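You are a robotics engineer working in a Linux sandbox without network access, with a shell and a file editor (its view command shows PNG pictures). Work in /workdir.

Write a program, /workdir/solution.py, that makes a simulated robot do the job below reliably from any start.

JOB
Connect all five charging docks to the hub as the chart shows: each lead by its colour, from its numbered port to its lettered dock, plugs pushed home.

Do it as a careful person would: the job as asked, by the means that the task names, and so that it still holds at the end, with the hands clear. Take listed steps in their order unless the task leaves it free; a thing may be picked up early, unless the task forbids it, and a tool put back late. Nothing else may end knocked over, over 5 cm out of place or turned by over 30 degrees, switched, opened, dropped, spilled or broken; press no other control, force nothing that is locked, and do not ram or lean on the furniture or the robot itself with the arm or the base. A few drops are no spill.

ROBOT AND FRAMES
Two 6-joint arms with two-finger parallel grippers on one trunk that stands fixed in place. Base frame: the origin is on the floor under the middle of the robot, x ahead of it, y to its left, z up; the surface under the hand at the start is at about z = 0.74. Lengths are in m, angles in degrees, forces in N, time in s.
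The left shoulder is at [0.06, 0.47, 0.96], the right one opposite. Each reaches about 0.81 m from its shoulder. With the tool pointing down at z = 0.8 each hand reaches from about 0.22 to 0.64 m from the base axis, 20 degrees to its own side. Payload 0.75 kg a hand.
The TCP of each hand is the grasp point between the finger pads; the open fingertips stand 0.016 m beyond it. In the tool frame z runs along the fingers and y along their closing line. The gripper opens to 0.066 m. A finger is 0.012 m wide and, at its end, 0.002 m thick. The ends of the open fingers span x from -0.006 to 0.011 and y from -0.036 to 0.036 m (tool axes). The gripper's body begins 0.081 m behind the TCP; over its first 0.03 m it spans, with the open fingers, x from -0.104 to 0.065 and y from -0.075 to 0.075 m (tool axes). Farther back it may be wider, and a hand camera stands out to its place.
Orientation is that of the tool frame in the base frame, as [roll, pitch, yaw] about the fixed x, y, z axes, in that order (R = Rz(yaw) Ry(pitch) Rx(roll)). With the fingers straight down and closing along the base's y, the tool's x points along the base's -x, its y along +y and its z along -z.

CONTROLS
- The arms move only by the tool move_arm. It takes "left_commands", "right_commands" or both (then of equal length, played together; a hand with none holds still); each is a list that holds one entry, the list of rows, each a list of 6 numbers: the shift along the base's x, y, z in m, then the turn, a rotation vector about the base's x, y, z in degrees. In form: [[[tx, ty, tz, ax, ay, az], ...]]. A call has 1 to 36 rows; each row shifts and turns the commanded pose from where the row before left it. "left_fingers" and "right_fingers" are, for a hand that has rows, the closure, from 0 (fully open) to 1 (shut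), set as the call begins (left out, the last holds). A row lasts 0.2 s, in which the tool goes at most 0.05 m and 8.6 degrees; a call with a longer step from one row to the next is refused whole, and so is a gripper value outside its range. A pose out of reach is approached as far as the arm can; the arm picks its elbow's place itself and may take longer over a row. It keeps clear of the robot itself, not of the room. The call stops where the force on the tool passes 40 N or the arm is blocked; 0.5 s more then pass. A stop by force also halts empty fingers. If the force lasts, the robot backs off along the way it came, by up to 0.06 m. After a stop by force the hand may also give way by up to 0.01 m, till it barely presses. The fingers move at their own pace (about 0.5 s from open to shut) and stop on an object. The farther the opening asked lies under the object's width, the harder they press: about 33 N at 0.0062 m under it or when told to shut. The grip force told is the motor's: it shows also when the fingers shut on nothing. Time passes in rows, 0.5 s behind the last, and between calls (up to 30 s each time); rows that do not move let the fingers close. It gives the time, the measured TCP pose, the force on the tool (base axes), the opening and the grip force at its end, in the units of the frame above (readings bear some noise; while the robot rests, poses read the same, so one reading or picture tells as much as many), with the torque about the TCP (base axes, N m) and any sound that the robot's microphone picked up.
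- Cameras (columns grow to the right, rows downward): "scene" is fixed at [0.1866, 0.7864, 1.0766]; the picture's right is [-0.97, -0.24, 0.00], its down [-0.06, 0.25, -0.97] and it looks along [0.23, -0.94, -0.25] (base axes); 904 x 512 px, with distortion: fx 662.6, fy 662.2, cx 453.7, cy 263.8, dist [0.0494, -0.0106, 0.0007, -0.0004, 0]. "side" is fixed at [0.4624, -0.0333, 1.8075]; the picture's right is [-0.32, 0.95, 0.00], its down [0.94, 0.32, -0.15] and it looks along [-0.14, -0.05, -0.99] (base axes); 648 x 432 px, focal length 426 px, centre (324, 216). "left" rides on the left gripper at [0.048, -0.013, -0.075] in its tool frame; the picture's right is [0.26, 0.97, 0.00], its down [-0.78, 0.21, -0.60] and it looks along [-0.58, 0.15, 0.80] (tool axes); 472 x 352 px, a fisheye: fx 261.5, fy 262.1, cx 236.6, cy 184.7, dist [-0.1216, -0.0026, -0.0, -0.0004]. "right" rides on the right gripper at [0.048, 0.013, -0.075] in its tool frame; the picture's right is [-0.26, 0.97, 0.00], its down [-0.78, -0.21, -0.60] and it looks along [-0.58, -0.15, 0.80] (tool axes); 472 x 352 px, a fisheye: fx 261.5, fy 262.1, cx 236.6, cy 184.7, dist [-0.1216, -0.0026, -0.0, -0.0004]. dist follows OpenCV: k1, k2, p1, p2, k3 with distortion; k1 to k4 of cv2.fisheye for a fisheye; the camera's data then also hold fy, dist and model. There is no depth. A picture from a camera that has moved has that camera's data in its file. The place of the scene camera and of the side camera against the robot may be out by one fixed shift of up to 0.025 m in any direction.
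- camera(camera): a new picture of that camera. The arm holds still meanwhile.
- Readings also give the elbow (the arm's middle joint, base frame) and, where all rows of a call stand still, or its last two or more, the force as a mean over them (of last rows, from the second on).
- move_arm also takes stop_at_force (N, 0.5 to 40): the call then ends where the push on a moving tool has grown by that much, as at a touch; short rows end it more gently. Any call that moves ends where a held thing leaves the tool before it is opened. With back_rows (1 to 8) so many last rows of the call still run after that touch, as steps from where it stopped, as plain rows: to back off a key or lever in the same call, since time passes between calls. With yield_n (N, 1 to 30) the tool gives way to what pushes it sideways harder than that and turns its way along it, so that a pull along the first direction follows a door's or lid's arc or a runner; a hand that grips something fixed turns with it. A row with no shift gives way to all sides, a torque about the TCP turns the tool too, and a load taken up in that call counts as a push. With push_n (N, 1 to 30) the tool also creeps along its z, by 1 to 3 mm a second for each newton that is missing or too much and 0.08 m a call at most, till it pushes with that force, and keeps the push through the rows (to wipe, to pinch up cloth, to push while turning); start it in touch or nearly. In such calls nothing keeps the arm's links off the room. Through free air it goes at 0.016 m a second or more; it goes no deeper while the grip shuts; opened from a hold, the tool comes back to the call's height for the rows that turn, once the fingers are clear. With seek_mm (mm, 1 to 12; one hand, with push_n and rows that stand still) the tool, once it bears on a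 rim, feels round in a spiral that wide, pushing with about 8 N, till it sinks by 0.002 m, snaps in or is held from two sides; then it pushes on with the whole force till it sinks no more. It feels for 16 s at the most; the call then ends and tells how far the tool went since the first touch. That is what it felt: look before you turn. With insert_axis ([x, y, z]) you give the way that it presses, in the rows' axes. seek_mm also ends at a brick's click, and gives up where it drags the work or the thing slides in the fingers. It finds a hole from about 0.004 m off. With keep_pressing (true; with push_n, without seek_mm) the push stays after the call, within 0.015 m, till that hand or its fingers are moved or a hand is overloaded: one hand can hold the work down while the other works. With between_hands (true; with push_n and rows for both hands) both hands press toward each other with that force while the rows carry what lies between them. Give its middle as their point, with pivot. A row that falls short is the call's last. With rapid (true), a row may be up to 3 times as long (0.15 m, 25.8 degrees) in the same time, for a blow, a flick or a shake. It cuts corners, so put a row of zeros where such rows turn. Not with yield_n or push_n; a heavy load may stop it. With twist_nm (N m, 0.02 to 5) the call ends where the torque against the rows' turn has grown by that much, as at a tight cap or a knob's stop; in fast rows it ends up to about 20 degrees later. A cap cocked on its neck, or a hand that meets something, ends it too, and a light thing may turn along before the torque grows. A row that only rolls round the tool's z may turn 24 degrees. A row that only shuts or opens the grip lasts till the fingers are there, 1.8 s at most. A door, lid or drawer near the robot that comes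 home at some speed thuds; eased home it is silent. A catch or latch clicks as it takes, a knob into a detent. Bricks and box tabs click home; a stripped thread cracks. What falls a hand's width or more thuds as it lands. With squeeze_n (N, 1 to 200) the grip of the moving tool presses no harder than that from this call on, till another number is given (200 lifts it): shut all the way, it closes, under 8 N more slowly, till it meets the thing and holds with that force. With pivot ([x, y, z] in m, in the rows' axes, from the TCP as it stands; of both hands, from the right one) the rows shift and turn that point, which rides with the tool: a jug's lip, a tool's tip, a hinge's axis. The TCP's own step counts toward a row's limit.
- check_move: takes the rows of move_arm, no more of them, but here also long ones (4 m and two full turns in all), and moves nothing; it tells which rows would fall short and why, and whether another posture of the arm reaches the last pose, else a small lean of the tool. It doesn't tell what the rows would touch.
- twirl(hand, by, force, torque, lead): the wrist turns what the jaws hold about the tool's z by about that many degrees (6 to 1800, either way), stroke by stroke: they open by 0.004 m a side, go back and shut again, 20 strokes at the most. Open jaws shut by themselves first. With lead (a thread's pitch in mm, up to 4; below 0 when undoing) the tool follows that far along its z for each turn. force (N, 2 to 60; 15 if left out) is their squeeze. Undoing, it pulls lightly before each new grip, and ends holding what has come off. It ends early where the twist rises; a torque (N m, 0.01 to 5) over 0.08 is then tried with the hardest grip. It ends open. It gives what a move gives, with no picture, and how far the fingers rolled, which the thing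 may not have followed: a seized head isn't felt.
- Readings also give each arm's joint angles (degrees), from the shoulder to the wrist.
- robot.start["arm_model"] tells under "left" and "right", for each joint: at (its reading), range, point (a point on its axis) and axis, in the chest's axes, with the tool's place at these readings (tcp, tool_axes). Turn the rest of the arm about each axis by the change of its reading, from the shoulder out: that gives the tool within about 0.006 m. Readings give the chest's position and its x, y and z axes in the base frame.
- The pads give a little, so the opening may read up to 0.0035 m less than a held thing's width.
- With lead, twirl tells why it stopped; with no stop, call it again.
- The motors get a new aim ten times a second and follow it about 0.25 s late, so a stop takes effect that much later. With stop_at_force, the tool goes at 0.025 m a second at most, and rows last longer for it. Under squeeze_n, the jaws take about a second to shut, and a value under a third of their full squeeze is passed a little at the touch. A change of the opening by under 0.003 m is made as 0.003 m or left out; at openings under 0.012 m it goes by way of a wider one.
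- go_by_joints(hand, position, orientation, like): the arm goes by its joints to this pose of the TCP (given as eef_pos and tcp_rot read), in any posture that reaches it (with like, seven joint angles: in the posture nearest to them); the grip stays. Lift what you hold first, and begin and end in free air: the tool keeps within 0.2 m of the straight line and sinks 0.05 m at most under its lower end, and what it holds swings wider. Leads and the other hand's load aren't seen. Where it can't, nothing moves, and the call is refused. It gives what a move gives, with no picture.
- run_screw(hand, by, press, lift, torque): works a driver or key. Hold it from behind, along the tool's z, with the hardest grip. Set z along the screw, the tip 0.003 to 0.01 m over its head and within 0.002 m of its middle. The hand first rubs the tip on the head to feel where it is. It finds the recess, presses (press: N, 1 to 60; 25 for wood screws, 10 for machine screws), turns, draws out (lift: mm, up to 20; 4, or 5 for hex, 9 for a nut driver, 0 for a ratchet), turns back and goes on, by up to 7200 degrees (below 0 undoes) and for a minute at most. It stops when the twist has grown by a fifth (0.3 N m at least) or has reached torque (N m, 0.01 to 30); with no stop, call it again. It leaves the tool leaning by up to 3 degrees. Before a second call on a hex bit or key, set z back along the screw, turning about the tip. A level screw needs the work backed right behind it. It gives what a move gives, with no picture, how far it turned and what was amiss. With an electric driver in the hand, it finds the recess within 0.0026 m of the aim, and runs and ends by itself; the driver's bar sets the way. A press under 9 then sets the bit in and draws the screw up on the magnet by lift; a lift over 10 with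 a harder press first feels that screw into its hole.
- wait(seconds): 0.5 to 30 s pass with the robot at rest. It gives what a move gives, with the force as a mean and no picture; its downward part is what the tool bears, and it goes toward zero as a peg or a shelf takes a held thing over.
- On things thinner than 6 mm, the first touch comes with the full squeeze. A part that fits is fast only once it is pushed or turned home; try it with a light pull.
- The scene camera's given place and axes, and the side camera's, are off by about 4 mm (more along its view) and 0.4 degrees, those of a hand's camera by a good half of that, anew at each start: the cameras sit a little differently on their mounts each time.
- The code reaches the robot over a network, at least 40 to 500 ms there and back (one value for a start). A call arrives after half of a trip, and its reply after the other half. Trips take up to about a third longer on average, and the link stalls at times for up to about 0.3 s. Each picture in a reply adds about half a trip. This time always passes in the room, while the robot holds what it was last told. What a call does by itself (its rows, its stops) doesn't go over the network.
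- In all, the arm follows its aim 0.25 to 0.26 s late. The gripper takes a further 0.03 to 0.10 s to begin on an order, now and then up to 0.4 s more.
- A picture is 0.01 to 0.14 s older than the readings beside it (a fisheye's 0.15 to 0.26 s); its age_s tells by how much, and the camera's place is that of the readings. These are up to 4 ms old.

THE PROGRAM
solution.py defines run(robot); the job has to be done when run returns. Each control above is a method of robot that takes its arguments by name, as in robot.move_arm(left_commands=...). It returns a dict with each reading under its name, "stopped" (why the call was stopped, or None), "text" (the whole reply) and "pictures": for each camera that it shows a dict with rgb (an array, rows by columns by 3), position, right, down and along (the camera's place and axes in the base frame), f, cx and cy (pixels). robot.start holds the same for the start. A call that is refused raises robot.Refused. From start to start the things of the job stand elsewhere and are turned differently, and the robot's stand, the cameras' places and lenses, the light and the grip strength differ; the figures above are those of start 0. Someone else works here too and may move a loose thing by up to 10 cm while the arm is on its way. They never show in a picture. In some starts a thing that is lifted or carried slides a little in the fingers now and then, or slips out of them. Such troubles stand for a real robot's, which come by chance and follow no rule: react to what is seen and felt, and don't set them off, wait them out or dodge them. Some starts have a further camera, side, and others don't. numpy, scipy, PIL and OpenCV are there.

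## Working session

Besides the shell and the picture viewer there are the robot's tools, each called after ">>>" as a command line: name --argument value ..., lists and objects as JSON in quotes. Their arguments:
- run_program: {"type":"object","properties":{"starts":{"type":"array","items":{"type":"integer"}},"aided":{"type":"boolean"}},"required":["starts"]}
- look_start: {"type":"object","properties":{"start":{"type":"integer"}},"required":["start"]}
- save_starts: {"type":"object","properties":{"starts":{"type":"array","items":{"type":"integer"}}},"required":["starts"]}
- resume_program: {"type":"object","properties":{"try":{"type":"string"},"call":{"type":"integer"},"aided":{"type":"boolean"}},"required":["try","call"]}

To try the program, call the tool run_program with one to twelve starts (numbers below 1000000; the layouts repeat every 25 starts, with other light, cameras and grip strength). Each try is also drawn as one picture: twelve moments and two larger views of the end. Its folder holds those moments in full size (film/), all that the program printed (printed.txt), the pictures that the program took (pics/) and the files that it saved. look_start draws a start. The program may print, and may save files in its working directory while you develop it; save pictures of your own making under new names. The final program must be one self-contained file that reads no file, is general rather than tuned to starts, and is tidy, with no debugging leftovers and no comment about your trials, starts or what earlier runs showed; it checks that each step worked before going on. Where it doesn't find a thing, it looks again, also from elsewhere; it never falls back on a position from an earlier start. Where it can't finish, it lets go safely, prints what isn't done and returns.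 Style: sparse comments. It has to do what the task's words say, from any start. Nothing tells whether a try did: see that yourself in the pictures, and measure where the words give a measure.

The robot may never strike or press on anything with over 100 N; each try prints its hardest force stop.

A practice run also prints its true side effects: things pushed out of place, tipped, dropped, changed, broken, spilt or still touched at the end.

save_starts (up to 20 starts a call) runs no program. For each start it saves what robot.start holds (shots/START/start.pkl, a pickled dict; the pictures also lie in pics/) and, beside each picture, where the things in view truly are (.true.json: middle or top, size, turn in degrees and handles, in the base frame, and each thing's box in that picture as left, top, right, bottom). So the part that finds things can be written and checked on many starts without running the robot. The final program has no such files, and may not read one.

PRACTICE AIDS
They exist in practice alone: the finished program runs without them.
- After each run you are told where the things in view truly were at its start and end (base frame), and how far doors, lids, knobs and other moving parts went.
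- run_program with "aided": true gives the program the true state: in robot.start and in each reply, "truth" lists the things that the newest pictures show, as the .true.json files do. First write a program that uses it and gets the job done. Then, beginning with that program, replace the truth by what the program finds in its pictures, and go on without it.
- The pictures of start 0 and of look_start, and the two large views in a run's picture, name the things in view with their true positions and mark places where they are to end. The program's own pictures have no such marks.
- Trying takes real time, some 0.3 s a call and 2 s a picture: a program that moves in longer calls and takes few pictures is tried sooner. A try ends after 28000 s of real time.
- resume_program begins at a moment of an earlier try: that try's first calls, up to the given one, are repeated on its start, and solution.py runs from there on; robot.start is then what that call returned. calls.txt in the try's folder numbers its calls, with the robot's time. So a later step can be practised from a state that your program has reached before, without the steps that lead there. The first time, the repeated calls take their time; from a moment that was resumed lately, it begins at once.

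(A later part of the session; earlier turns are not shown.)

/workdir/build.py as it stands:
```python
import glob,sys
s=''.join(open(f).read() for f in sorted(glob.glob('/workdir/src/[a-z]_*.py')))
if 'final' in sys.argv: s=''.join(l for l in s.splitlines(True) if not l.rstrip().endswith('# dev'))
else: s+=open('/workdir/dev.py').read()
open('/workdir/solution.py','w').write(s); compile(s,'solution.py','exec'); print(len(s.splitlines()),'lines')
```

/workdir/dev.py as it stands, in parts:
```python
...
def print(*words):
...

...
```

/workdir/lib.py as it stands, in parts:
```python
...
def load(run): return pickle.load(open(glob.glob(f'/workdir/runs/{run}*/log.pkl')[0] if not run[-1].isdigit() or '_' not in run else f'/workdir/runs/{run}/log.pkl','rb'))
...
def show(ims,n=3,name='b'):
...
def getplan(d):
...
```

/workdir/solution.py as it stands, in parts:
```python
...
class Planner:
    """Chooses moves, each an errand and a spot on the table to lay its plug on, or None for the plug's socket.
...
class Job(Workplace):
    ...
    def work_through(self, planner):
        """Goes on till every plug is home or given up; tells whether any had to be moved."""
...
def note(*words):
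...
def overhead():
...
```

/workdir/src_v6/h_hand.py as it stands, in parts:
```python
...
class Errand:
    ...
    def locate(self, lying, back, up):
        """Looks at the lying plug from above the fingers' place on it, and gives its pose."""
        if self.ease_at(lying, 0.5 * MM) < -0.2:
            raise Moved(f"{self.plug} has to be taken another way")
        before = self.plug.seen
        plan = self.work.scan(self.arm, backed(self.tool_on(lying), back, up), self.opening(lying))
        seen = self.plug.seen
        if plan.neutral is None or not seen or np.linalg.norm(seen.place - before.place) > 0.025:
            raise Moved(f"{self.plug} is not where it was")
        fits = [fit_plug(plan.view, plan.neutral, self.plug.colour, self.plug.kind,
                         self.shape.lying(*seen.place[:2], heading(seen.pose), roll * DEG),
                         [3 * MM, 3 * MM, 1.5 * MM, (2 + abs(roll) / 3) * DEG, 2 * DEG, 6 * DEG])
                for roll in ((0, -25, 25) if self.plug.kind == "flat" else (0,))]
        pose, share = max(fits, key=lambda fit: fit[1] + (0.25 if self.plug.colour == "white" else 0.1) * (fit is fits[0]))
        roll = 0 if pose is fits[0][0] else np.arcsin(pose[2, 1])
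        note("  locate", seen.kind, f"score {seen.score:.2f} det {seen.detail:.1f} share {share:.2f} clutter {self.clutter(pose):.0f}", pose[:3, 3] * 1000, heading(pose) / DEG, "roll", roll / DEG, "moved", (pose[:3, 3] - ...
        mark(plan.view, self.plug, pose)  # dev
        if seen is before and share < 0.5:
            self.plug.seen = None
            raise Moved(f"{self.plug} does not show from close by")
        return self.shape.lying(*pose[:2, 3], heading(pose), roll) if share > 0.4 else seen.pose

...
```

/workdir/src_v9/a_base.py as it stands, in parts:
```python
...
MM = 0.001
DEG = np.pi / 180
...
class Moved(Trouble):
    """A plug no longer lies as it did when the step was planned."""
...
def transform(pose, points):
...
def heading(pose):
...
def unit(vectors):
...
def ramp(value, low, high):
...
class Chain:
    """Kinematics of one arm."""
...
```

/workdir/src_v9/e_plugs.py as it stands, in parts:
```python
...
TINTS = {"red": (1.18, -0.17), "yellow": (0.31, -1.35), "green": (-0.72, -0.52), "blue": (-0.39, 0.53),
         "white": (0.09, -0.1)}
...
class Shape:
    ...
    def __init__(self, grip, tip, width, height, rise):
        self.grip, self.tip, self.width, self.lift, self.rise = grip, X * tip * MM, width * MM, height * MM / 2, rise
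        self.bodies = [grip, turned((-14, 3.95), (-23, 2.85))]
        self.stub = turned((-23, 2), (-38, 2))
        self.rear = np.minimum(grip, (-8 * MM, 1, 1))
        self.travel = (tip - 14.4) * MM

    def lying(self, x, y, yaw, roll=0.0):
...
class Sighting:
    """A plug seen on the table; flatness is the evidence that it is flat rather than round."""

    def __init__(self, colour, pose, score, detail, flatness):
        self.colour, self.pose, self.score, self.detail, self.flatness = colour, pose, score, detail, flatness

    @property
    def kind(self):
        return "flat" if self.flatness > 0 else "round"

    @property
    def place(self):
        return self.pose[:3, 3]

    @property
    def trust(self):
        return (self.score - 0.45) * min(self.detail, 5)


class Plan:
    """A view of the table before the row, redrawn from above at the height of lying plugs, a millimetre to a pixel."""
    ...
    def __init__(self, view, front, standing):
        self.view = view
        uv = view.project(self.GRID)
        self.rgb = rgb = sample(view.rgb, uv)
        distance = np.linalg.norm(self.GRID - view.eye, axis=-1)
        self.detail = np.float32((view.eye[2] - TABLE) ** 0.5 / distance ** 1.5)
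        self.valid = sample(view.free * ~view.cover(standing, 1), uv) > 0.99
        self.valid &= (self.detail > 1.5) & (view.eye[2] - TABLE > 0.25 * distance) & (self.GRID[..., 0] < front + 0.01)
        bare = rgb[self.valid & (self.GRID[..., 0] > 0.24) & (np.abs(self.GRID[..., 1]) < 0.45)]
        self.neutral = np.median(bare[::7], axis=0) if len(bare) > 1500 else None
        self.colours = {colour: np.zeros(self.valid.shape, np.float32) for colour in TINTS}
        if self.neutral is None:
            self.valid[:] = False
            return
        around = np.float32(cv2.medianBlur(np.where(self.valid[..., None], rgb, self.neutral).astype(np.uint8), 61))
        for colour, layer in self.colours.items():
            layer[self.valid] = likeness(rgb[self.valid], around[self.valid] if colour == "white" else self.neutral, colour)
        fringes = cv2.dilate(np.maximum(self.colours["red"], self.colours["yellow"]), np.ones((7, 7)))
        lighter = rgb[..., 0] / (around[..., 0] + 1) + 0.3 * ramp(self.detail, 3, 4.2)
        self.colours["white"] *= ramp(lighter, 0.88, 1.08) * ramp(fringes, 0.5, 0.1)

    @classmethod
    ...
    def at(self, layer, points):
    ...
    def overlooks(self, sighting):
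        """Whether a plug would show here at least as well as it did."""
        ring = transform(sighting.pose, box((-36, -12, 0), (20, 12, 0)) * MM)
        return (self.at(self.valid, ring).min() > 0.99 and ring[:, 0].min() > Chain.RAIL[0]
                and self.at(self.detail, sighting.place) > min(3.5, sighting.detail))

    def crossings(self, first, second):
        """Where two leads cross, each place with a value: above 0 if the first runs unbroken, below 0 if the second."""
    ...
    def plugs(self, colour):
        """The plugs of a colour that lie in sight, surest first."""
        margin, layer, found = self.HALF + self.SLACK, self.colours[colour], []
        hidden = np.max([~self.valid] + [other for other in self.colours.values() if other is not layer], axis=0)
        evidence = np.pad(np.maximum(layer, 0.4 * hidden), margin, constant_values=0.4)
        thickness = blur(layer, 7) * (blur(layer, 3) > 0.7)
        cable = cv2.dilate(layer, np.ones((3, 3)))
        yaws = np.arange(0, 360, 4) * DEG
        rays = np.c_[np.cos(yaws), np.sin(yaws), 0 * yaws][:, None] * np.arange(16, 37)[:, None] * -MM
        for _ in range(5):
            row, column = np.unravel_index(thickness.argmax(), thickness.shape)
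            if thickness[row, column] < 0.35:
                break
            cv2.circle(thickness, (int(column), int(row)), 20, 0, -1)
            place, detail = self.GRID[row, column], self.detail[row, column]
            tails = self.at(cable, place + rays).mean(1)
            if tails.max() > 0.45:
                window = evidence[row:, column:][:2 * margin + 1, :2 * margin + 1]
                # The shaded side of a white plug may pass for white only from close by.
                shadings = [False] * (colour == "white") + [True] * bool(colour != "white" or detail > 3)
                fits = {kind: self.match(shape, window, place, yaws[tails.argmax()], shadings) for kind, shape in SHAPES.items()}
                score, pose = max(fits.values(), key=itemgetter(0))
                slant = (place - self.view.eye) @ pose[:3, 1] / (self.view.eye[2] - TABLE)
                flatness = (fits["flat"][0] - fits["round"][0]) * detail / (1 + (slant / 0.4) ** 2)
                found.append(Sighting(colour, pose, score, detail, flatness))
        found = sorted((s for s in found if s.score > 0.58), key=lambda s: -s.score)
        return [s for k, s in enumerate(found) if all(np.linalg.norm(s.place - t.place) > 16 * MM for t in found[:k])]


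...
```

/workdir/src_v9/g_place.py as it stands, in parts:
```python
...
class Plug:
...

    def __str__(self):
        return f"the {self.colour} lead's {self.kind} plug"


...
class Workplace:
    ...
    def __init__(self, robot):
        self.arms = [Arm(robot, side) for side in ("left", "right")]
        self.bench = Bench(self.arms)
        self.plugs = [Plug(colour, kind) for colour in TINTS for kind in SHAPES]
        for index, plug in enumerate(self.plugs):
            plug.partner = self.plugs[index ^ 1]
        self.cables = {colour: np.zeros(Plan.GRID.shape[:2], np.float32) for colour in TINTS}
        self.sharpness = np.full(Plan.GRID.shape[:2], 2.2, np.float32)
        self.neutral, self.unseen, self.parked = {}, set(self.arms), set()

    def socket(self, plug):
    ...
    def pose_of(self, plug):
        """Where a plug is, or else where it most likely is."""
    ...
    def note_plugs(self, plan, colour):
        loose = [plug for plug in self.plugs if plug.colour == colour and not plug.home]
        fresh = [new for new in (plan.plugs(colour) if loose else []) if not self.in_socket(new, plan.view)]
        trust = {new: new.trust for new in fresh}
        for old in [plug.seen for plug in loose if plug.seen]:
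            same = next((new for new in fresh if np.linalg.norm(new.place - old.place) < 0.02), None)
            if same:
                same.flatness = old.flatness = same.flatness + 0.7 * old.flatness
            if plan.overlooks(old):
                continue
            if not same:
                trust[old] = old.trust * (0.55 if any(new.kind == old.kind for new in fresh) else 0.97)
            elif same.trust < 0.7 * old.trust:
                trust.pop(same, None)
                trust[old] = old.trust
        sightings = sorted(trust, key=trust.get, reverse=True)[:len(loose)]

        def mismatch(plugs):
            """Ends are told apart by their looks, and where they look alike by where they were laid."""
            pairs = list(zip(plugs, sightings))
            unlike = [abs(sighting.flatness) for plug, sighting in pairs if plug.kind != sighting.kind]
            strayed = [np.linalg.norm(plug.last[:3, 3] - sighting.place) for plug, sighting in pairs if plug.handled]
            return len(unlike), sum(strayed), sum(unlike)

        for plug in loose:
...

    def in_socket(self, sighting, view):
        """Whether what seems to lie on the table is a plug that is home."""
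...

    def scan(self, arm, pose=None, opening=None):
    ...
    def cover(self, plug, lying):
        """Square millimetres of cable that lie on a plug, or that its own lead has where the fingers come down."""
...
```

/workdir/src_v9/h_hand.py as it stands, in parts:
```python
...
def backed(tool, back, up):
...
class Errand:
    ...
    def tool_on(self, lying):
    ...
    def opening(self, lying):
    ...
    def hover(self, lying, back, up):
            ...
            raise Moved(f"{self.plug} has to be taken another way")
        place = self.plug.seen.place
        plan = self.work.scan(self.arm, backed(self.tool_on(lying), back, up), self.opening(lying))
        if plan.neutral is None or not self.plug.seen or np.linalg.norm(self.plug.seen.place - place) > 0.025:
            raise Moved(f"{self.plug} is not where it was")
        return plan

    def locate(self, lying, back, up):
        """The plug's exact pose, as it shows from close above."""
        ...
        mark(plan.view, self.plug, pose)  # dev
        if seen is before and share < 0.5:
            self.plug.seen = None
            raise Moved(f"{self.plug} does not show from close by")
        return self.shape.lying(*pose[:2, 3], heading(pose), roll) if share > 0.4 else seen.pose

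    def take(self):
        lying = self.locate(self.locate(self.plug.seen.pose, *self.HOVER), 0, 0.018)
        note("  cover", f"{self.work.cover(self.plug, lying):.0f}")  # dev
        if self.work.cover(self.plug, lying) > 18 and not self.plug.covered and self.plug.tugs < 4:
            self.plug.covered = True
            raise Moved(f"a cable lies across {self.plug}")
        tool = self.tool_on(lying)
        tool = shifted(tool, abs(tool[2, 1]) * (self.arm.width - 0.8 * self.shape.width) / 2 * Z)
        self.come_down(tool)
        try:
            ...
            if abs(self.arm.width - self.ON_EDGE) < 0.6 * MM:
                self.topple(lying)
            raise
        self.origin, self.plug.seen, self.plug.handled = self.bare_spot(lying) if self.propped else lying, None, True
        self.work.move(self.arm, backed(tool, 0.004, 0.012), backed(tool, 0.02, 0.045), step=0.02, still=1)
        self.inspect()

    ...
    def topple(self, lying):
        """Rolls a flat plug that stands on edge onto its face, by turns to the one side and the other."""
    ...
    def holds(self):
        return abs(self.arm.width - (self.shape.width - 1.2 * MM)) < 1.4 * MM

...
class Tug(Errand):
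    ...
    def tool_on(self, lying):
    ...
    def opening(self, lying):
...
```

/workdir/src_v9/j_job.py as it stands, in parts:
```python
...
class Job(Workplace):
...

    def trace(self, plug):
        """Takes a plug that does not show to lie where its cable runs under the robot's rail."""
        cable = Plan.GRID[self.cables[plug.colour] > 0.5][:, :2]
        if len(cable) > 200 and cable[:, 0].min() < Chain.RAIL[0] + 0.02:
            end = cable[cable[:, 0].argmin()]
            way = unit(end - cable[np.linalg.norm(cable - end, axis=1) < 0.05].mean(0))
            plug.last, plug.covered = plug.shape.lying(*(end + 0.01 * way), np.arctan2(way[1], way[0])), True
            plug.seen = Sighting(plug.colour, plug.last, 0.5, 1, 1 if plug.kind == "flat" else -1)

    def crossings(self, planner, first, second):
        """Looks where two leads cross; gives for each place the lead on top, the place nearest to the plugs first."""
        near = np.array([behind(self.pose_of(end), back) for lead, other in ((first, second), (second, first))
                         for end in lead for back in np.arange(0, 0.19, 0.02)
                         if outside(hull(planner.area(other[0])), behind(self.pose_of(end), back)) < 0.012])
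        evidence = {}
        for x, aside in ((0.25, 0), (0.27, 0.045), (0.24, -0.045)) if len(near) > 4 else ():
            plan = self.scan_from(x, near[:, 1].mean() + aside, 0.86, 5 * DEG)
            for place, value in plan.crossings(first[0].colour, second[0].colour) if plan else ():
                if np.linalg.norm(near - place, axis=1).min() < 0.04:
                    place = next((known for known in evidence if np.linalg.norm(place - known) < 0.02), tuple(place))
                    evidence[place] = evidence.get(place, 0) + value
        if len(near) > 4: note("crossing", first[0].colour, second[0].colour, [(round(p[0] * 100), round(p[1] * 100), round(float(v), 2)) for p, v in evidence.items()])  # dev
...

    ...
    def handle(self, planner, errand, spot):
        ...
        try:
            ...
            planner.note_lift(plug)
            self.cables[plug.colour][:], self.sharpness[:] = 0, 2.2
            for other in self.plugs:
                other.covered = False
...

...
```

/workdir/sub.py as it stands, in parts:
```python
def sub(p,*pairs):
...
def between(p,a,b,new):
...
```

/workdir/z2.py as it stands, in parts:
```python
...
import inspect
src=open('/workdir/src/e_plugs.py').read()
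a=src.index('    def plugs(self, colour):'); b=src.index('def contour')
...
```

View /workdir/v/b.png

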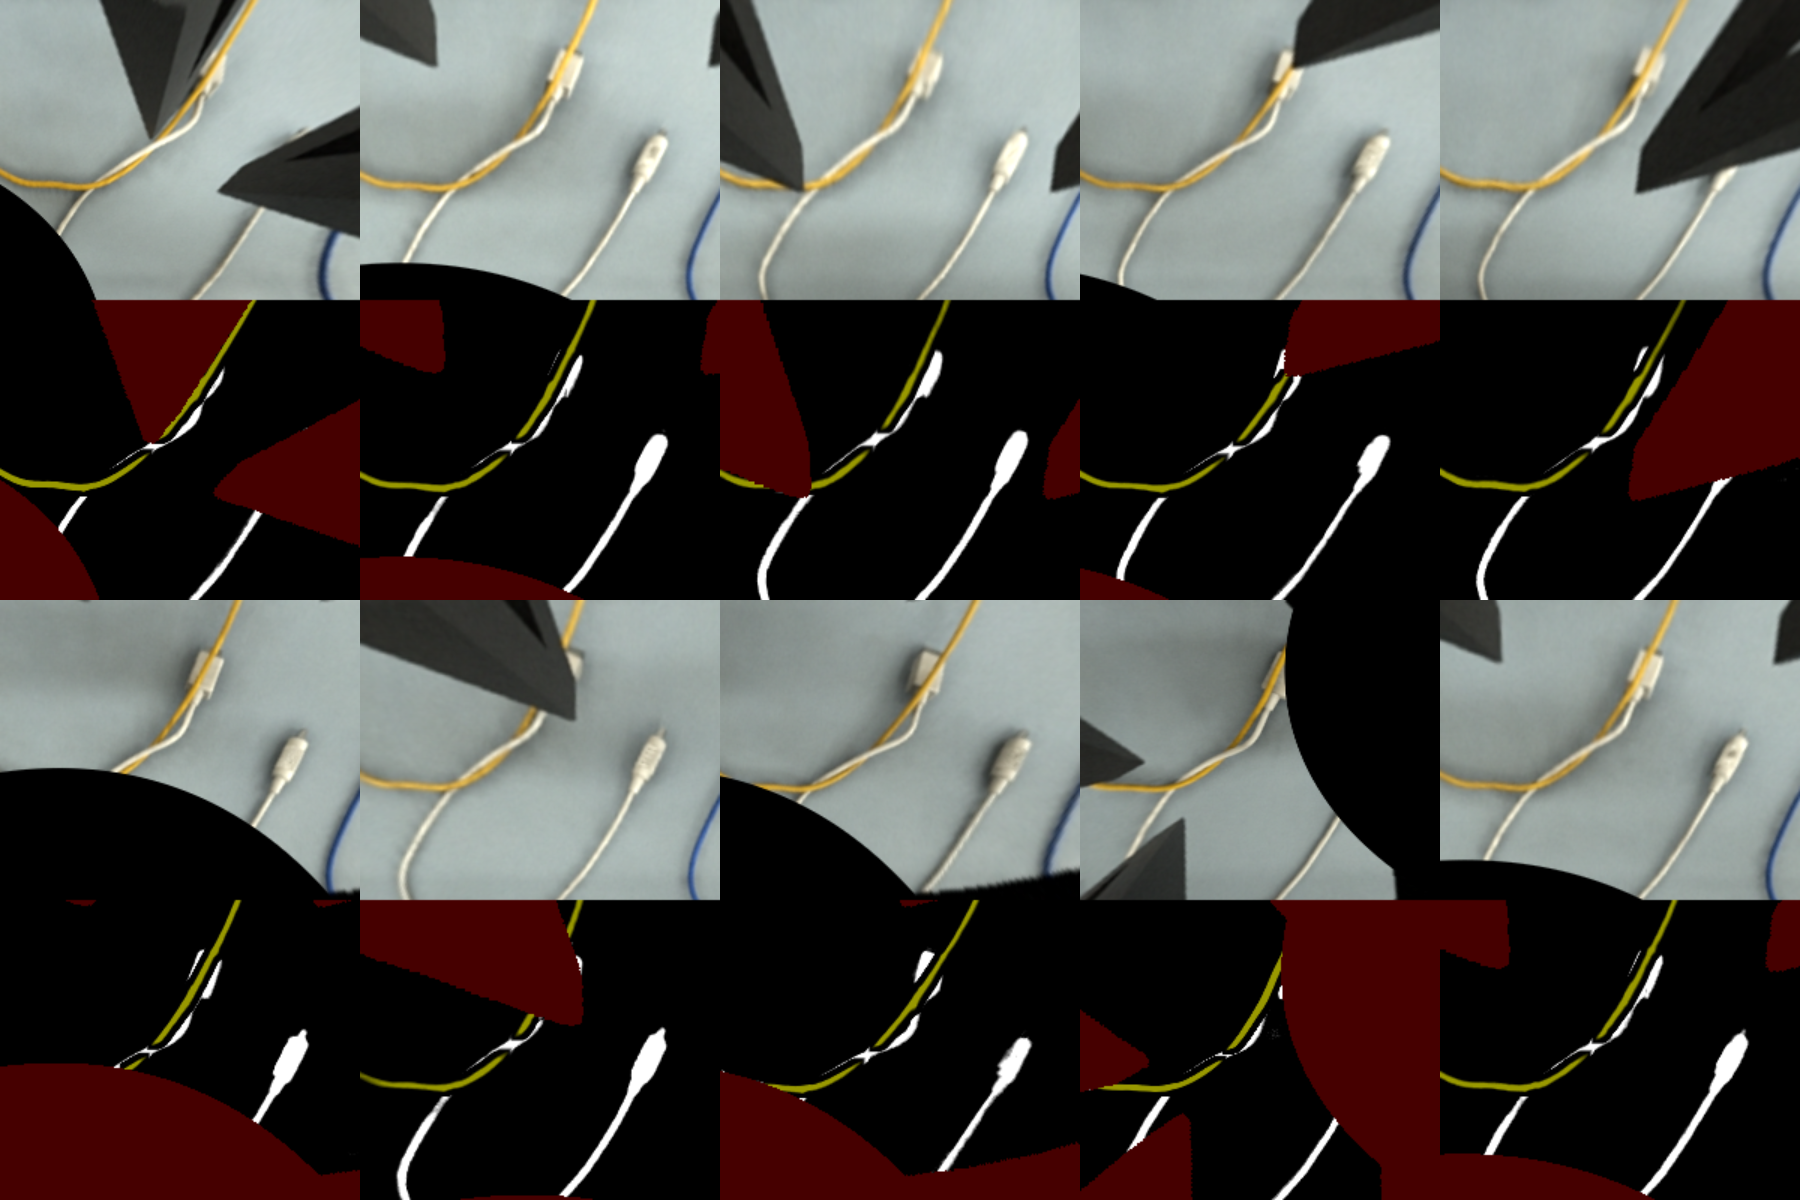

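```bash
cd /workdir; python3 - <<'E'
from sub import *
sub('src/e_plugs.py',
'''        lighter = rgb[..., 0] / (around[..., 0] + 1) + 0.3 * ramp(self.detail, 3, 4.2)
        self.colours["white"] *= ramp(lighter, 0.88, 1.08) * ramp(fringes, 0.5, 0.1)
''','''        lighter = rgb / (around + 1)
        fringes *= ramp(lighter[..., 1], 1.12, 1.04)
        self.colours["white"] *= ramp(lighter[..., 0] + 0.3 * ramp(self.detail, 3, 4.2), 0.88, 1.08) * ramp(fringes, 0.5, 0.1)
''',
'''        hidden = np.max([~self.valid] + [other for other in self.colours.values() if other is not layer], axis=0)
        evidence = np.pad(np.maximum(layer, 0.4 * hidden), margin, constant_values=0.4)
''','''        others = np.max([other for other in self.colours.values() if other is not layer], axis=0)
        bridged = cv2.morphologyEx(layer, cv2.MORPH_CLOSE, cv2.getStructuringElement(cv2.MORPH_ELLIPSE, (11, 11)))
        layer = np.maximum(layer, 0.85 * np.minimum(bridged, cv2.dilate(others, np.ones((5, 5)))))
        evidence = np.pad(np.maximum(layer, 0.4 * np.maximum(others, ~self.valid)), margin, constant_values=0.4)
''')
E
python3 q2.py 62 63 64 65 66 67 68 69 83 84
```

```text
62 []
63 [('round', 0.82, array([ 374., -214.]), -27, 3.6), ('flat', 0.7, array([ 428., -157.]), -24, 3.2)]
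64 [('round', 0.82, array([ 373., -214.]), -28, 3.0), ('round', 0.66, array([ 425., -158.]), -32, 2.6)]
65 [('round', 0.83, array([ 373., -214.]), -28, 2.9)]
66 [('flat', 0.67, array([ 429., -157.]), -17, 2.3)]
67 [('round', 0.81, array([ 373., -214.]), -28, 4.6), ('flat', 0.67, array([ 428., -156.]), -20, 4.5)]
68 [('round', 0.77, array([ 374., -213.]), -25, 3.9)]
69 [('round', 0.82, array([ 372., -214.]), -29, 3.3), ('flat', 0.62, array([ 429., -159.]), -16, 3.6)]
83 []
84 [('round', 0.81, array([ 373., -214.]), -27, 3.5), ('flat', 0.72, array([ 428., -156.]), -21, 3.2)]
```

View /workdir/v/b.png

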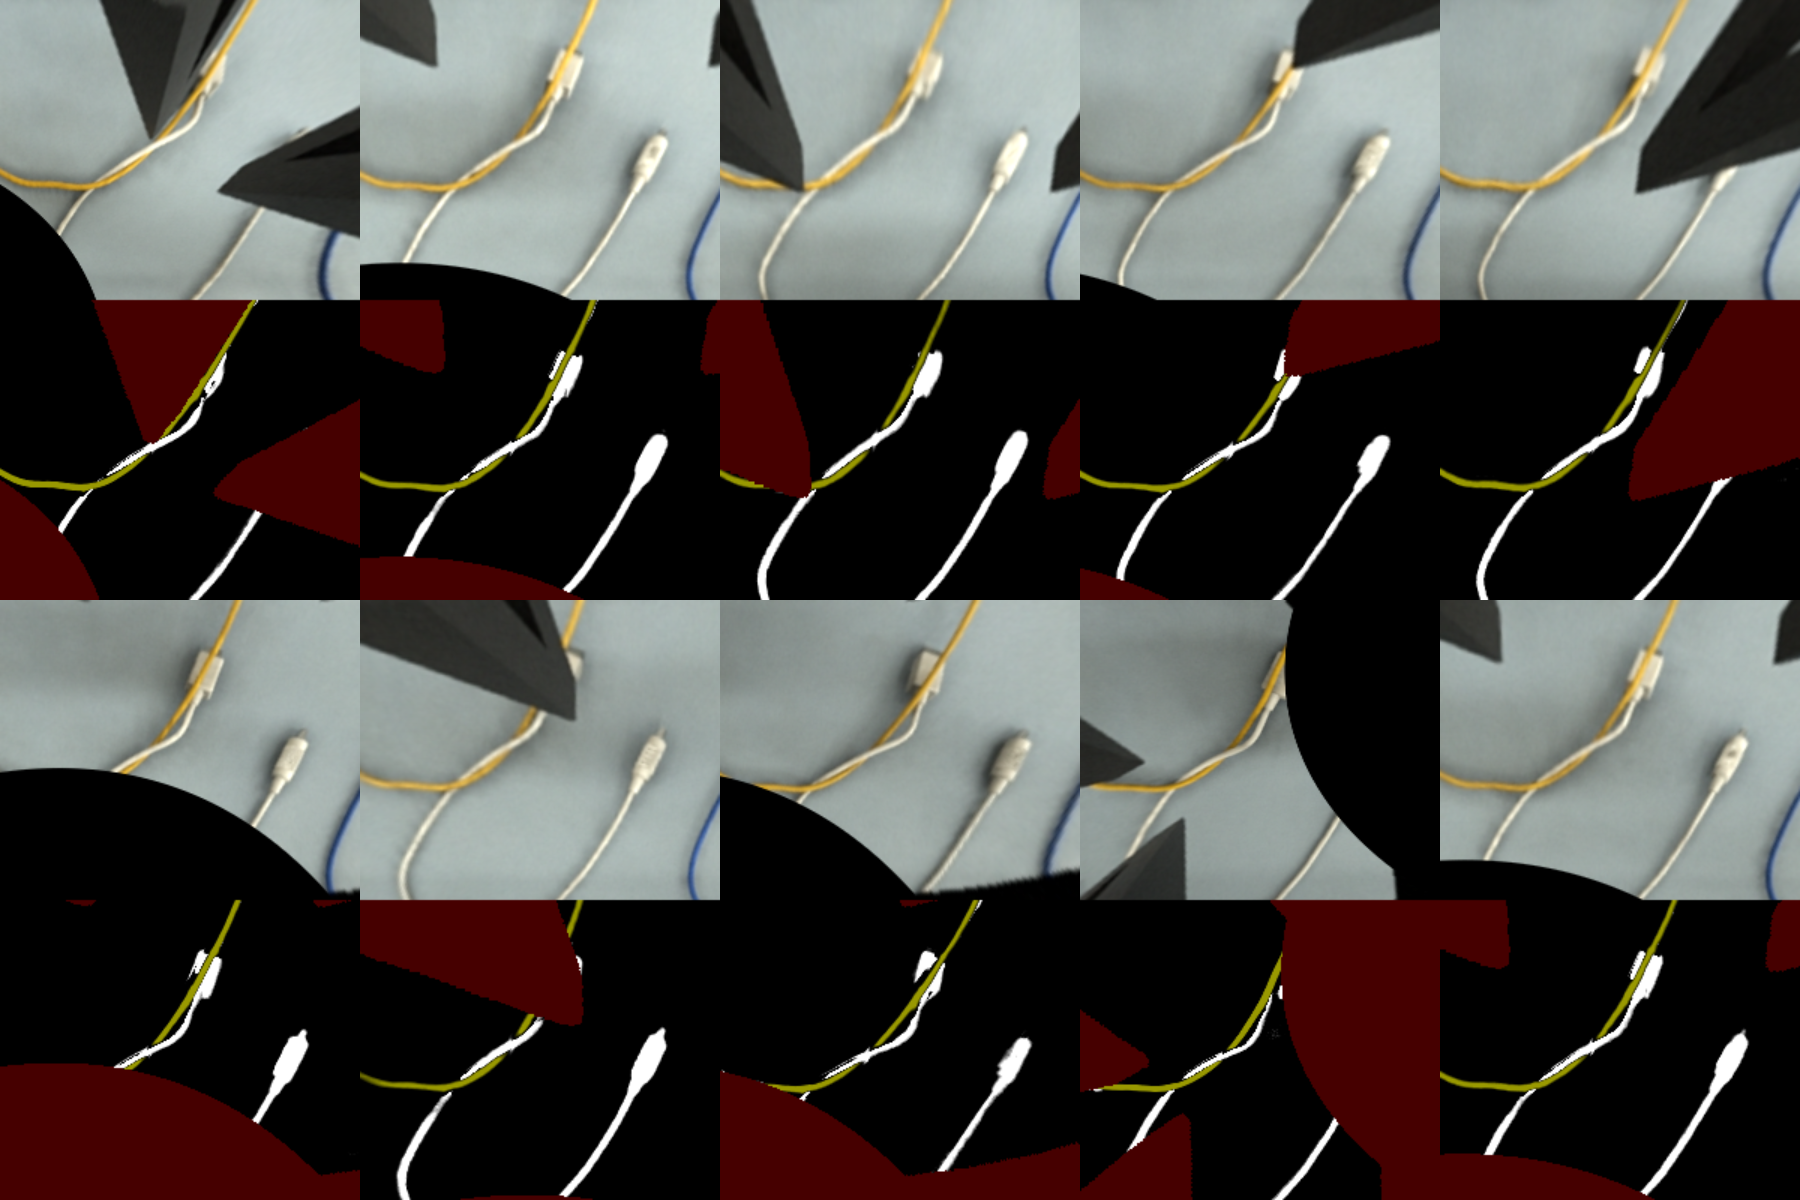

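```bash
cd /workdir; cat > q3.py <<'E'
exec(open('/workdir/lib.py').read())
import os
out={}
runs=sorted(glob.glob('runs/03[23]_start*'))+sorted(glob.glob('runs/031_start*'))
for r in runs:
    r=r[5:]; V=load(r)['views']
    idx=[i for i,d in enumerate(V) if 9<=i<150 and len(d['places'])==6 and (i%7==0 or d['marks'] and d['marks'][0][0] in('yellow','red') and d['marks'][0][2][0,3]<0.47 and d['marks'][0][2][2,3]<0.755 and i%2)]
    for i in idx:
        d=V[i]; p=getplan(d)
        if p.neutral is None: continue
        S=[(c,s.kind,round(float(s.score),2),s.place[:2]*1000,heading(s.pose)/DEG) for c in TINTS for s in p.plugs(c)]
        cl=None
        if d['marks'] and d['marks'][0][0]!='white':
            pts=transform(d['marks'][0][2],np.mgrid[-12:13,-20:21,:1].reshape(3,-1).T*MM); cl=float(p.at(p.colours['white'],pts).sum())
        out[r,i]=S,cl,float(p.colours['white'].sum())
pickle.dump(out,open(sys.argv[1],'wb')); print(len(out))
E
(time SRC=/workdir/src_v9 OMP_NUM_THREADS=1 python3 q3.py v/old.pk) 2>&1 | grep -v "^$\|user\|sys" & OMP_NUM_THREADS=1 python3 q3.py v/new.pk; wait
cat > q4.py <<'E'
import pickle,numpy as np
A,B=(pickle.load(open(f'v/{n}.pk','rb')) for n in('old','new'))
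for k in A:
    for n,(P,Q) in (('lost',(A,B)),('new',(B,A))):
        for s in P[k][0]:
            m=[t for t in Q[k][0] if t[0]==s[0] and np.linalg.norm(t[3]-s[3])<8]
            if not m: print(n,k,s[:3],s[3].round(),round(s[4]))
            elif n=='lost' and (m[0][1]!=s[1] or abs((m[0][4]-s[4]+180)%360-180)>10): print('chg',k,s[:3],round(s[4]),m[0][:3],round(m[0][4]))
c=np.array([(A[k][1],B[k][1]) for k in A if A[k][1] is not None]); print(len(c),'clutter>10 old/new',(c>10).sum(0),np.percentile(c[:,1]-c[:,0],[50,90,97,100]))
print([(k,round(A[k][1]),round(B[k][1])) for k in A if A[k][1] is not None and B[k][1]-A[k][1]>10][:20])
E
python3 q4.py
```

```text
566
real	4m1.476s
566
chg ('032_start161', 63) ('white', 'round', 0.64) 12 ('white', 'flat', 0.66) 7
new ('032_start163', 84) ('green', 'round', 0.6) [404.  89.] -31
new ('032_start168', 43) ('white', 'round', 0.66) [206. -95.] -83
new ('032_start168', 77) ('white', 'round', 0.6) [ 211. -139.] 97
lost ('032_start179', 119) ('white', 'round', 0.58) [ 443. -115.] 40
chg ('033_start156', 35) ('white', 'round', 0.65) 52 ('white', 'flat', 0.69) 55
new ('033_start156', 63) ('white', 'flat', 0.7) [ 428. -157.] -24
new ('033_start156', 77) ('white', 'flat', 0.65) [ 429. -157.] -33
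new ('033_start156', 84) ('white', 'flat', 0.72) [ 428. -156.] -21
new ('033_start156', 91) ('white', 'flat', 0.6) [ 429. -158.] -32
new ('033_start156', 98) ('white', 'flat', 0.64) [ 430. -157.] -33
new ('033_start156', 105) ('white', 'flat', 0.68) [ 428. -156.] -21
new ('033_start156', 112) ('white', 'flat', 0.64) [ 428. -158.] -35
chg ('033_start156', 119) ('white', 'round', 0.58) -32 ('white', 'flat', 0.67) -33
new ('033_start156', 126) ('white', 'flat', 0.67) [ 427. -156.] -21
new ('033_start156', 133) ('white', 'flat', 0.67) [ 429. -156.] -31
new ('033_start156', 140) ('white', 'flat', 0.65) [ 429. -157.] -31
new ('033_start199', 112) ('green', 'round', 0.6) [433. 293.] 28
new ('031_start148', 140) ('yellow', 'round', 0.58) [ 512. -256.] -12
new ('031_start154', 84) ('red', 'round', 0.59) [391. 102.] 169
381 clutter>10 old/new [34 34] [0.         0.         0.09806024 2.68043733]
[]
```

```bash
cd /workdir; cat > q5.py <<'E'
exec(open('/workdir/lib.py').read())
ims=[]
for r,i,c,x,y in (('032_start163',84,'green',404,89),('032_start168',43,'white',206,-95),('032_start168',77,'white',211,-139),('033_start199',112,'green',433,293),('031_start148',140,'yellow',512,-256),('031_start154',84,'red',391,102)):
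    p=getplan(load(r)['views'][i]); rgb=np.pad(p.rgb,((60,60),(60,60),(0,0))); L=np.pad(p.colours[c],60); Vv=np.pad(p.valid,60)
    s=np.s_[x-150:x-30,y+620:y+740]; a=np.uint8(np.clip(rgb[s][...,::-1]*1.3,0,255)); b=np.uint8(np.dstack([L[s]]*3)*255); b[~Vv[s]]=(0,0,70)
    ims.append(cv2.resize(np.vstack([a[::-1,::-1],b[::-1,::-1]]),None,fx=2,fy=2))
show(ims,6)
E
python3 q5.py
```

```text
(no output)
```

View /workdir/v/b.png

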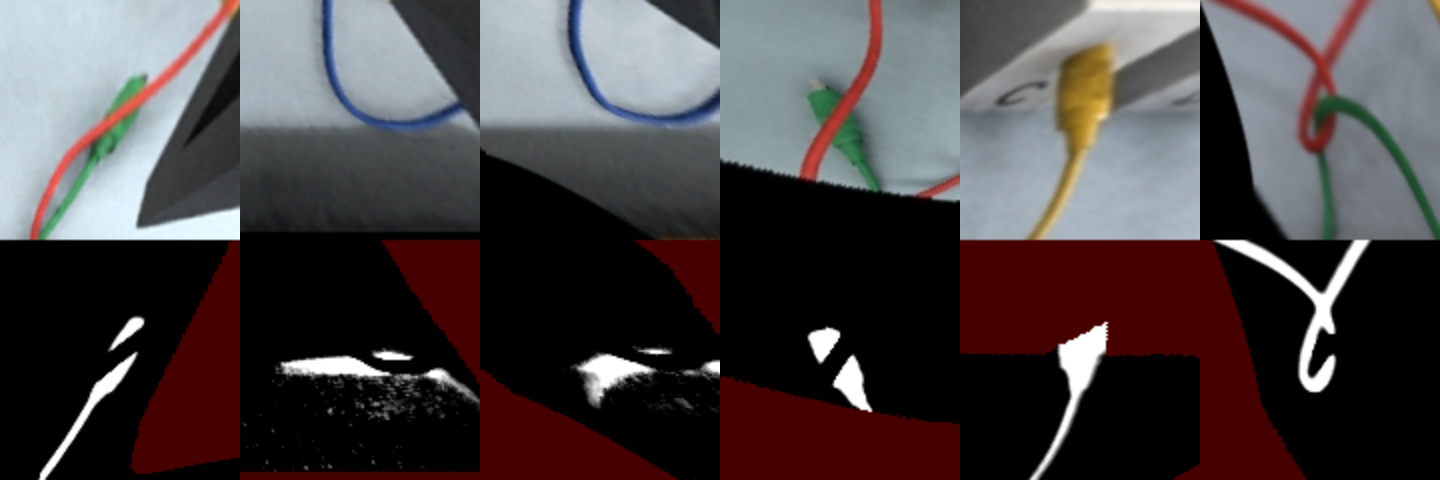

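```bash
cd /workdir; python3 - <<'E'
from sub import *
sub('src/e_plugs.py',
'''    """A plug seen on the table; flatness is the evidence that it is flat rather than round."""

''','''    """A plug seen on the table; flatness is the evidence that it is flat rather than round."""
    GUESS, FAINT, SURE = 0.5, 0.58, 0.72

''',
'''        return (self.at(self.valid, ring).min() > 0.99 and ring[:, 0].min() > Chain.RAIL[0]
''','''        return (sighting.score > Sighting.GUESS and self.at(self.valid, ring).min() > 0.99 and ring[:, 0].min() > Chain.RAIL[0]
''',
'if s.score > 0.58)','if s.score > Sighting.FAINT)')
sub('src/g_place.py',
'''        self.neutral, self.unseen, self.parked = {}, set(self.arms), set()
''','''        self.mirages = {colour: [] for colour in TINTS}
        self.neutral, self.unseen, self.parked = {}, set(self.arms), set()
''',
'''if not self.in_socket(new, plan.view)]''','''if self.credible(new) and not self.in_socket(new, plan.view)]''',
'''    def in_socket(self, sighting, view):''','''    def credible(self, sighting):
        """A faint sighting counts only within the cable's reach, and not where one has proved false."""
        ends = [self.pose_of(plug)[:3, 3] for plug in self.plugs if plug.colour == sighting.colour and (plug.home or plug.seen)]
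        reach, mirage = ([np.linalg.norm(place - sighting.place) for place in places] for places in (ends, self.mirages[sighting.colour]))
        return sighting.score > Sighting.SURE or min(reach, default=0) < 0.45 and min(mirage, default=1) > 0.015

    def dismiss(self, plug, sighting):
        """Notes that a close look has not borne a sighting out."""
        if Sighting.GUESS < sighting.score < Sighting.SURE:
            self.mirages[plug.colour].append(sighting.place)
        if plug.seen is sighting:
            plug.seen = None

    def in_socket(self, sighting, view):''')
sub('src/h_hand.py',
'''        place = self.plug.seen.place
        plan = self.work.scan(self.arm, backed(self.tool_on(lying), back, up), self.opening(lying))
        if plan.neutral is None or not self.plug.seen or np.linalg.norm(self.plug.seen.place - place) > 0.025:
            raise Moved(f"{self.plug} is not where it was")
        return plan
''','''        before = self.plug.seen
        plan = self.work.scan(self.arm, backed(self.tool_on(lying), back, up), self.opening(lying))
        found = [end for end in (self.plug, self.plug.partner) if end.seen and np.linalg.norm(end.seen.place - before.place) < 0.025]
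        if plan.neutral is None or not found:
            self.work.dismiss(self.plug, before)
        if plan.neutral is None or self.plug not in found:
            raise Moved(f"{self.plug} is not where it was")
        return plan
''',
'''            self.plug.seen = None
            raise Moved(f"{self.plug} does not show from close by")''','''            self.work.dismiss(self.plug, before)
            raise Moved(f"{self.plug} does not show from close by")''',
'''                self.topple(lying)
            raise
''','''                self.topple(lying)
            elif abs(self.arm.width - self.plug.partner.shape.gripped) < 0.7 * MM:
                self.plug.swap_ends()
            raise
''',
'''        return abs(self.arm.width - (self.shape.width - 1.2 * MM)) < 1.4 * MM''','''        return abs(self.arm.width - self.shape.gripped) < 1.4 * MM''')
sub('src/e_plugs.py','''        self.travel = (tip - 14.4) * MM
''','''        self.travel, self.gripped = (tip - 14.4) * MM, (width - 1.2) * MM
''')
sub('src/g_place.py','''    def __str__(self):
        return f"the {self.colour} lead's''','''    def swap_ends(self):
        """Notes that what was taken for this plug is the lead's other one."""
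        for end in (self, self.partner):
            if end.seen:
                end.seen.flatness = -3 if end.kind == "flat" else 3

    def __str__(self):
        return f"the {self.colour} lead's''')
between('src/j_job.py','    def trace(self, plug):','    def crossings(self, planner','''    def trace(self, plug):
        """Takes a plug that does not show to lie where its cable ends, as followed from the lead's other plug."""
        cable = self.cables[plug.colour] > 0.5
        places = Plan.GRID[cable][:, :2]
        if len(places) < 200:
            return
        track, reached = cv2.dilate(np.uint8(cable), np.ones((15, 15))), np.zeros(cable.shape, np.uint8)
        reached[tuple(np.argwhere(cable)[np.linalg.norm(places - self.pose_of(plug.partner)[:2, 3], axis=1).argmin()])] = 1
        rounds = np.zeros(len(places))
        for _ in range(400):
            reached = cv2.dilate(reached, None) & track
            rounds += reached[cable]
        places, rounds = places[rounds > 0], rounds[rounds > 0]
        if np.ptp(rounds) > 60:
            end = places[rounds.argmin()]
            way = unit(end - places[np.linalg.norm(places - end, axis=1) < 0.05].mean(0))
            reach = 0.01 if end[0] < Chain.RAIL[0] + 0.02 else -0.01
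            plug.last, plug.covered = plug.shape.lying(*(end + reach * way), np.arctan2(way[1], way[0])), True
            plug.seen = Sighting(plug.colour, plug.last, Sighting.GUESS, 1, 1 if plug.kind == "flat" else -1)

''')
sub('src/j_job.py','''            self.cables[plug.colour][:], self.sharpness[:] = 0, 2.2
''','''            self.cables[plug.colour][:], self.sharpness[:], self.mirages[plug.colour] = 0, 2.2, []
''')
E
grep -n "call" runs/033_start156/notes.txt | sed -n 60,66p; grep -n "trace\|rail" -r runs/03*/notes.txt | head -3; ls runs | tail -22 | tr '\n' ' '; cat fault.py | head -40
```

```text
144:      [view 59 call 181 t 331 right fit 0.82]
146:      [view 60 call 183 t 334 right fit 0.79]
155:      [view 61 call 194 t 349 right fit 0.73]
159:      [view 62 call 197 t 354 right fit 0.68]
161:      [view 63 call 199 t 359 right fit 0.63]
162:      [view 64 call 201 t 362 right fit 0.60]
163:      [view 65 call 203 t 365 right fit 0.71]
031_start145 031_start146 031_start147 031_start148 031_start149 031_start154 032_start159 032_start161 032_start162 032_start163 032_start168 032_start172 032_start174 032_start179 033_start153 033_start155 033_start156 033_start157 033_start158 033_start186 033_start193 033_start199 

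LIMIT = 1600
FAULTS = {}
plain_cover, plain_inspect, plain_init = Workplace.cover, Errand.inspect, Job.__init__


def faulty_init(self, robot):
    plain_init(self, robot)
    dice = np.random.default_rng(int(robot.start["left_eef_pos"][0] * 1e4))
    for k, fault in zip(dice.permutation(10), ["tug", "tug", "socket", "carry"]):
        FAULTS[self.plugs[k]] = fault
    Tug.GRIPS = Tug.GRIPS[dice.integers(2):] + Tug.GRIPS[:1]


def faulty_cover(self, plug, lying):
    if FAULTS.get(plug) == "tug" and not plug.tugs:
        return 99
    return plain_cover(self, plug, lying)


def faulty_inspect(self):
    fault, near = FAULTS.get(self.plug), np.linalg.norm(self.tip())
    if fault == "socket" and near < 0.016 or fault == "carry" and near < 0.035:
        del FAULTS[self.plug]
        print("FAULT", fault, self.plug)
        if fault == "carry":
            self.work.move(self.arm, shifted(self.bench.true(self.arm), (-0.06, 0.03 * self.arm.sign, 0.05)))
        self.arm.grip(0.03)
        self.arm.grip(0)
    plain_inspect(self)


Workplace.cover, Errand.inspect, Job.__init__ = faulty_cover, faulty_inspect, faulty_init
```

```bash
cd /workdir; cat > t1.py <<'E'


LIMIT = 1e9
FROM, VIEW = "033_start156", 62
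def test(job, robot):
    planner = Planner(job)
    for p in job.plugs: planner.side[p] = 1 if p.kind == "flat" else -1
    planner.leads.sort(key=lambda lead: "ywrbg".index(lead[0].colour[0]))
    job.upper[frozenset(("white", "yellow"))] = "yellow"
    global LIMIT
    LIMIT = 700
    planner.leads[2:] = []
    job.work_through(planner)
    overhead()
E
python3 build.py; cat resume.py t1.py >> solution.py
```

```text
2353 lines
```

>>> resume_program --try "033_start156" --call 197

```text
start 156: the program ran to its end; ended at 769 s after 187 calls; force stops 0; side effects: none; picture: runs/034_start156/film.png
truly, at the start (base frame, m): red lead middle [0.283, 0.036, 0.742]; red flat plug middle [0.366, 0.129, 0.745], turned -63.0 degrees; red round plug middle [0.407, 0.049, 0.746], turned -63.0 degrees; blue lead middle [0.33, -0.301, 0.742]; blue flat plug middle [0.453, -0.327, 0.745], turned -123.0 degrees; blue round plug middle [0.404, -0.403, 0.746], turned -123.0 degrees; yellow lead middle [0.32, -0.104, 0.742]; yellow flat plug middle [0.401, -0.009, 0.745], turned -61.0 degrees; yellow round plug middle [0.444, -0.087, 0.746], turned -61.0 degrees; green lead middle [0.322, 0.364, 0.742]; green flat plug middle [0.442, 0.327, 0.745], turned -128.0 degrees; green round plug middle [0.386, 0.256, 0.746], turned -128.0 degrees; white lead middle [0.273, -0.175, 0.743]; white flat plug middle [0.339, -0.069, 0.745], turned -53.0 degrees; white round plug middle [0.394, -0.14, 0.746], turned -53.0 degrees; docked battery middle [0.572, 0.16, 0.805], turned -90.0 degrees
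truly, at the end (base frame, m): red lead middle [0.31, 0.053, 0.742]; red flat plug middle [0.366, 0.131, 0.745], turned -71.0 degrees; red round plug middle [0.442, 0.106, 0.746], turned -57.0 degrees; blue lead middle [0.33, -0.301, 0.742]; blue flat plug middle [0.453, -0.327, 0.745], turned -123.0 degrees; blue round plug middle [0.404, -0.403, 0.746], turned -123.0 degrees; yellow lead middle [0.409, -0.056, 0.757]; yellow flat plug middle [0.51, 0.067, 0.774], turned -89.0 degrees; yellow round plug middle [0.511, -0.175, 0.774], turned -90.0 degrees; green lead middle [0.322, 0.364, 0.742]; green flat plug middle [0.442, 0.327, 0.745], turned -128.0 degrees; green round plug middle [0.386, 0.256, 0.746], turned -128.0 degrees; white lead middle [0.315, -0.112, 0.744]; white flat plug middle [0.43, -0.154, 0.748], turned -110.0 degrees; white round plug middle [0.374, -0.211, 0.746], turned -117.0 degrees; docked battery middle [0.572, -0.175, 0.805], turned -90.0 degrees
392 the white lead's flat plug does not show from close by
524 the white lead's flat plug is not where it was
767 the white lead's flat plug has to be taken another way
767 calls 186 time 767.3
```

```bash
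cd /workdir; grep -v "^      \[view" runs/034_start156/notes.txt | cut -c1-170; grep -c view runs/034_start156/notes.txt; grep -n -B2 -A1 "^##\|^the\|locate" runs/034_start156/notes.txt | grep view | cut -c1-60
```

```text
the white lead's flat plug None right 22 from [ 427. -155.  745.] -36 via None
  locate flat score 0.65 det 5.5 share 0.59 clutter 100 [ 428.  -156.3  745.7] -18.8 roll 0.0 moved [ 1.  -1.3  0.7]
  locate flat score 0.65 det 5.5 share 0.50 clutter 113 [ 426.8 -155.3  747.1] -20.7 roll 0.0 moved [-2.2  1.7  2.1]
## the white lead's flat plug does not show from close by
the white lead's flat plug None right 22 from [362. -97. 746.] 125 via None
## the white lead's flat plug is not where it was
the white lead's flat plug None righttug 15 from [ 435.1 -154.8  745. ] -7 via (array([317.9, -80. ]), 0)
## the white lead's flat plug has to be taken another way
      [over 0]
## calls 186 time 767.3
76
3-      [view 2 call 11 t 379 right fit 0.60]
4-      [view 3 call 13 t 384 right fit 0.66]
6-      [view 4 call 15 t 388 right fit 0.71]
8-      [view 5 call 17 t 392 right fit 0.58]
11-      [view 6 call 19 t 395 right fit 0.61]
33-      [view 28 call 70 t 510 left fit 0.49]
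34-      [view 29 call 72 t 513 left fit 0.56]
36-      [view 30 call 75 t 524 right fit 0.78]
38-      [view 31 call 77 t 531 right fit 0.62]
80-      [view 73 call 180 t 756 left fit -inf]
81-      [view 74 call 182 t 760 left fit -inf]
83-      [view 75 call 185 t 767 right fit 0.60]
```

```bash
cd /workdir; python3 - <<'E'
from sub import *
sub('src/e_plugs.py',
'''detail, flatness

    @property
    def kind''','''detail, flatness
        self.confirmed = False

    @property
    def kind''')
sub('src/g_place.py',
'''        if Sighting.GUESS < sighting.score < Sighting.SURE:''','''        if Sighting.GUESS < sighting.score < Sighting.SURE and not sighting.confirmed:''')
sub('src/h_hand.py',
'''            raise Moved(f"{self.plug} is not where it was")
        return plan
''','''            raise Moved(f"{self.plug} is not where it was")
        self.plug.seen.confirmed |= self.plug.seen is not before
        return plan
''',
'''        if seen is before and share < 0.5:
            self.work.dismiss(self.plug, before)
            raise Moved(f"{self.plug} does not show from close by")
        return self.shape.lying(*pose[:2, 3], heading(pose), roll) if share > 0.4 else seen.pose

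    def take(self):
        lying = self.locate(self.locate(self.plug.seen.pose, *self.HOVER), 0, 0.018)
        note("  cover", f"{self.work.cover(self.plug, lying):.0f}")  # dev
        if self.work.cover(self.plug, lying) > 18 and not self.plug.covered and self.plug.tugs < 4:
            self.plug.covered = True
            raise Moved(f"a cable lies across {self.plug}")
''','''        if seen is before and share < 0.5:
            self.work.dismiss(self.plug, before)
            raise Moved(f"{self.plug} does not show from close by")
        return self.shape.lying(*pose[:2, 3], heading(pose), roll) if share > 0.4 else seen.pose

    def take(self):
        lying = self.plug.seen.pose
        for station, most in ((self.HOVER, 40), ((0, 0.018), 18)):
            lying = self.locate(lying, *station)
            note("  cover", f"{self.work.cover(self.plug, lying):.0f}")  # dev
            if self.work.cover(self.plug, lying) > most and not self.plug.covered and self.plug.tugs < 4:
                self.plug.covered = True
                raise Moved(f"a cable lies across {self.plug}")
''')
E
sed -i 's/LIMIT = 700/LIMIT = 900/' t1.py; python3 build.py; cat resume.py t1.py >> solution.py
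```

```text
2357 lines
```

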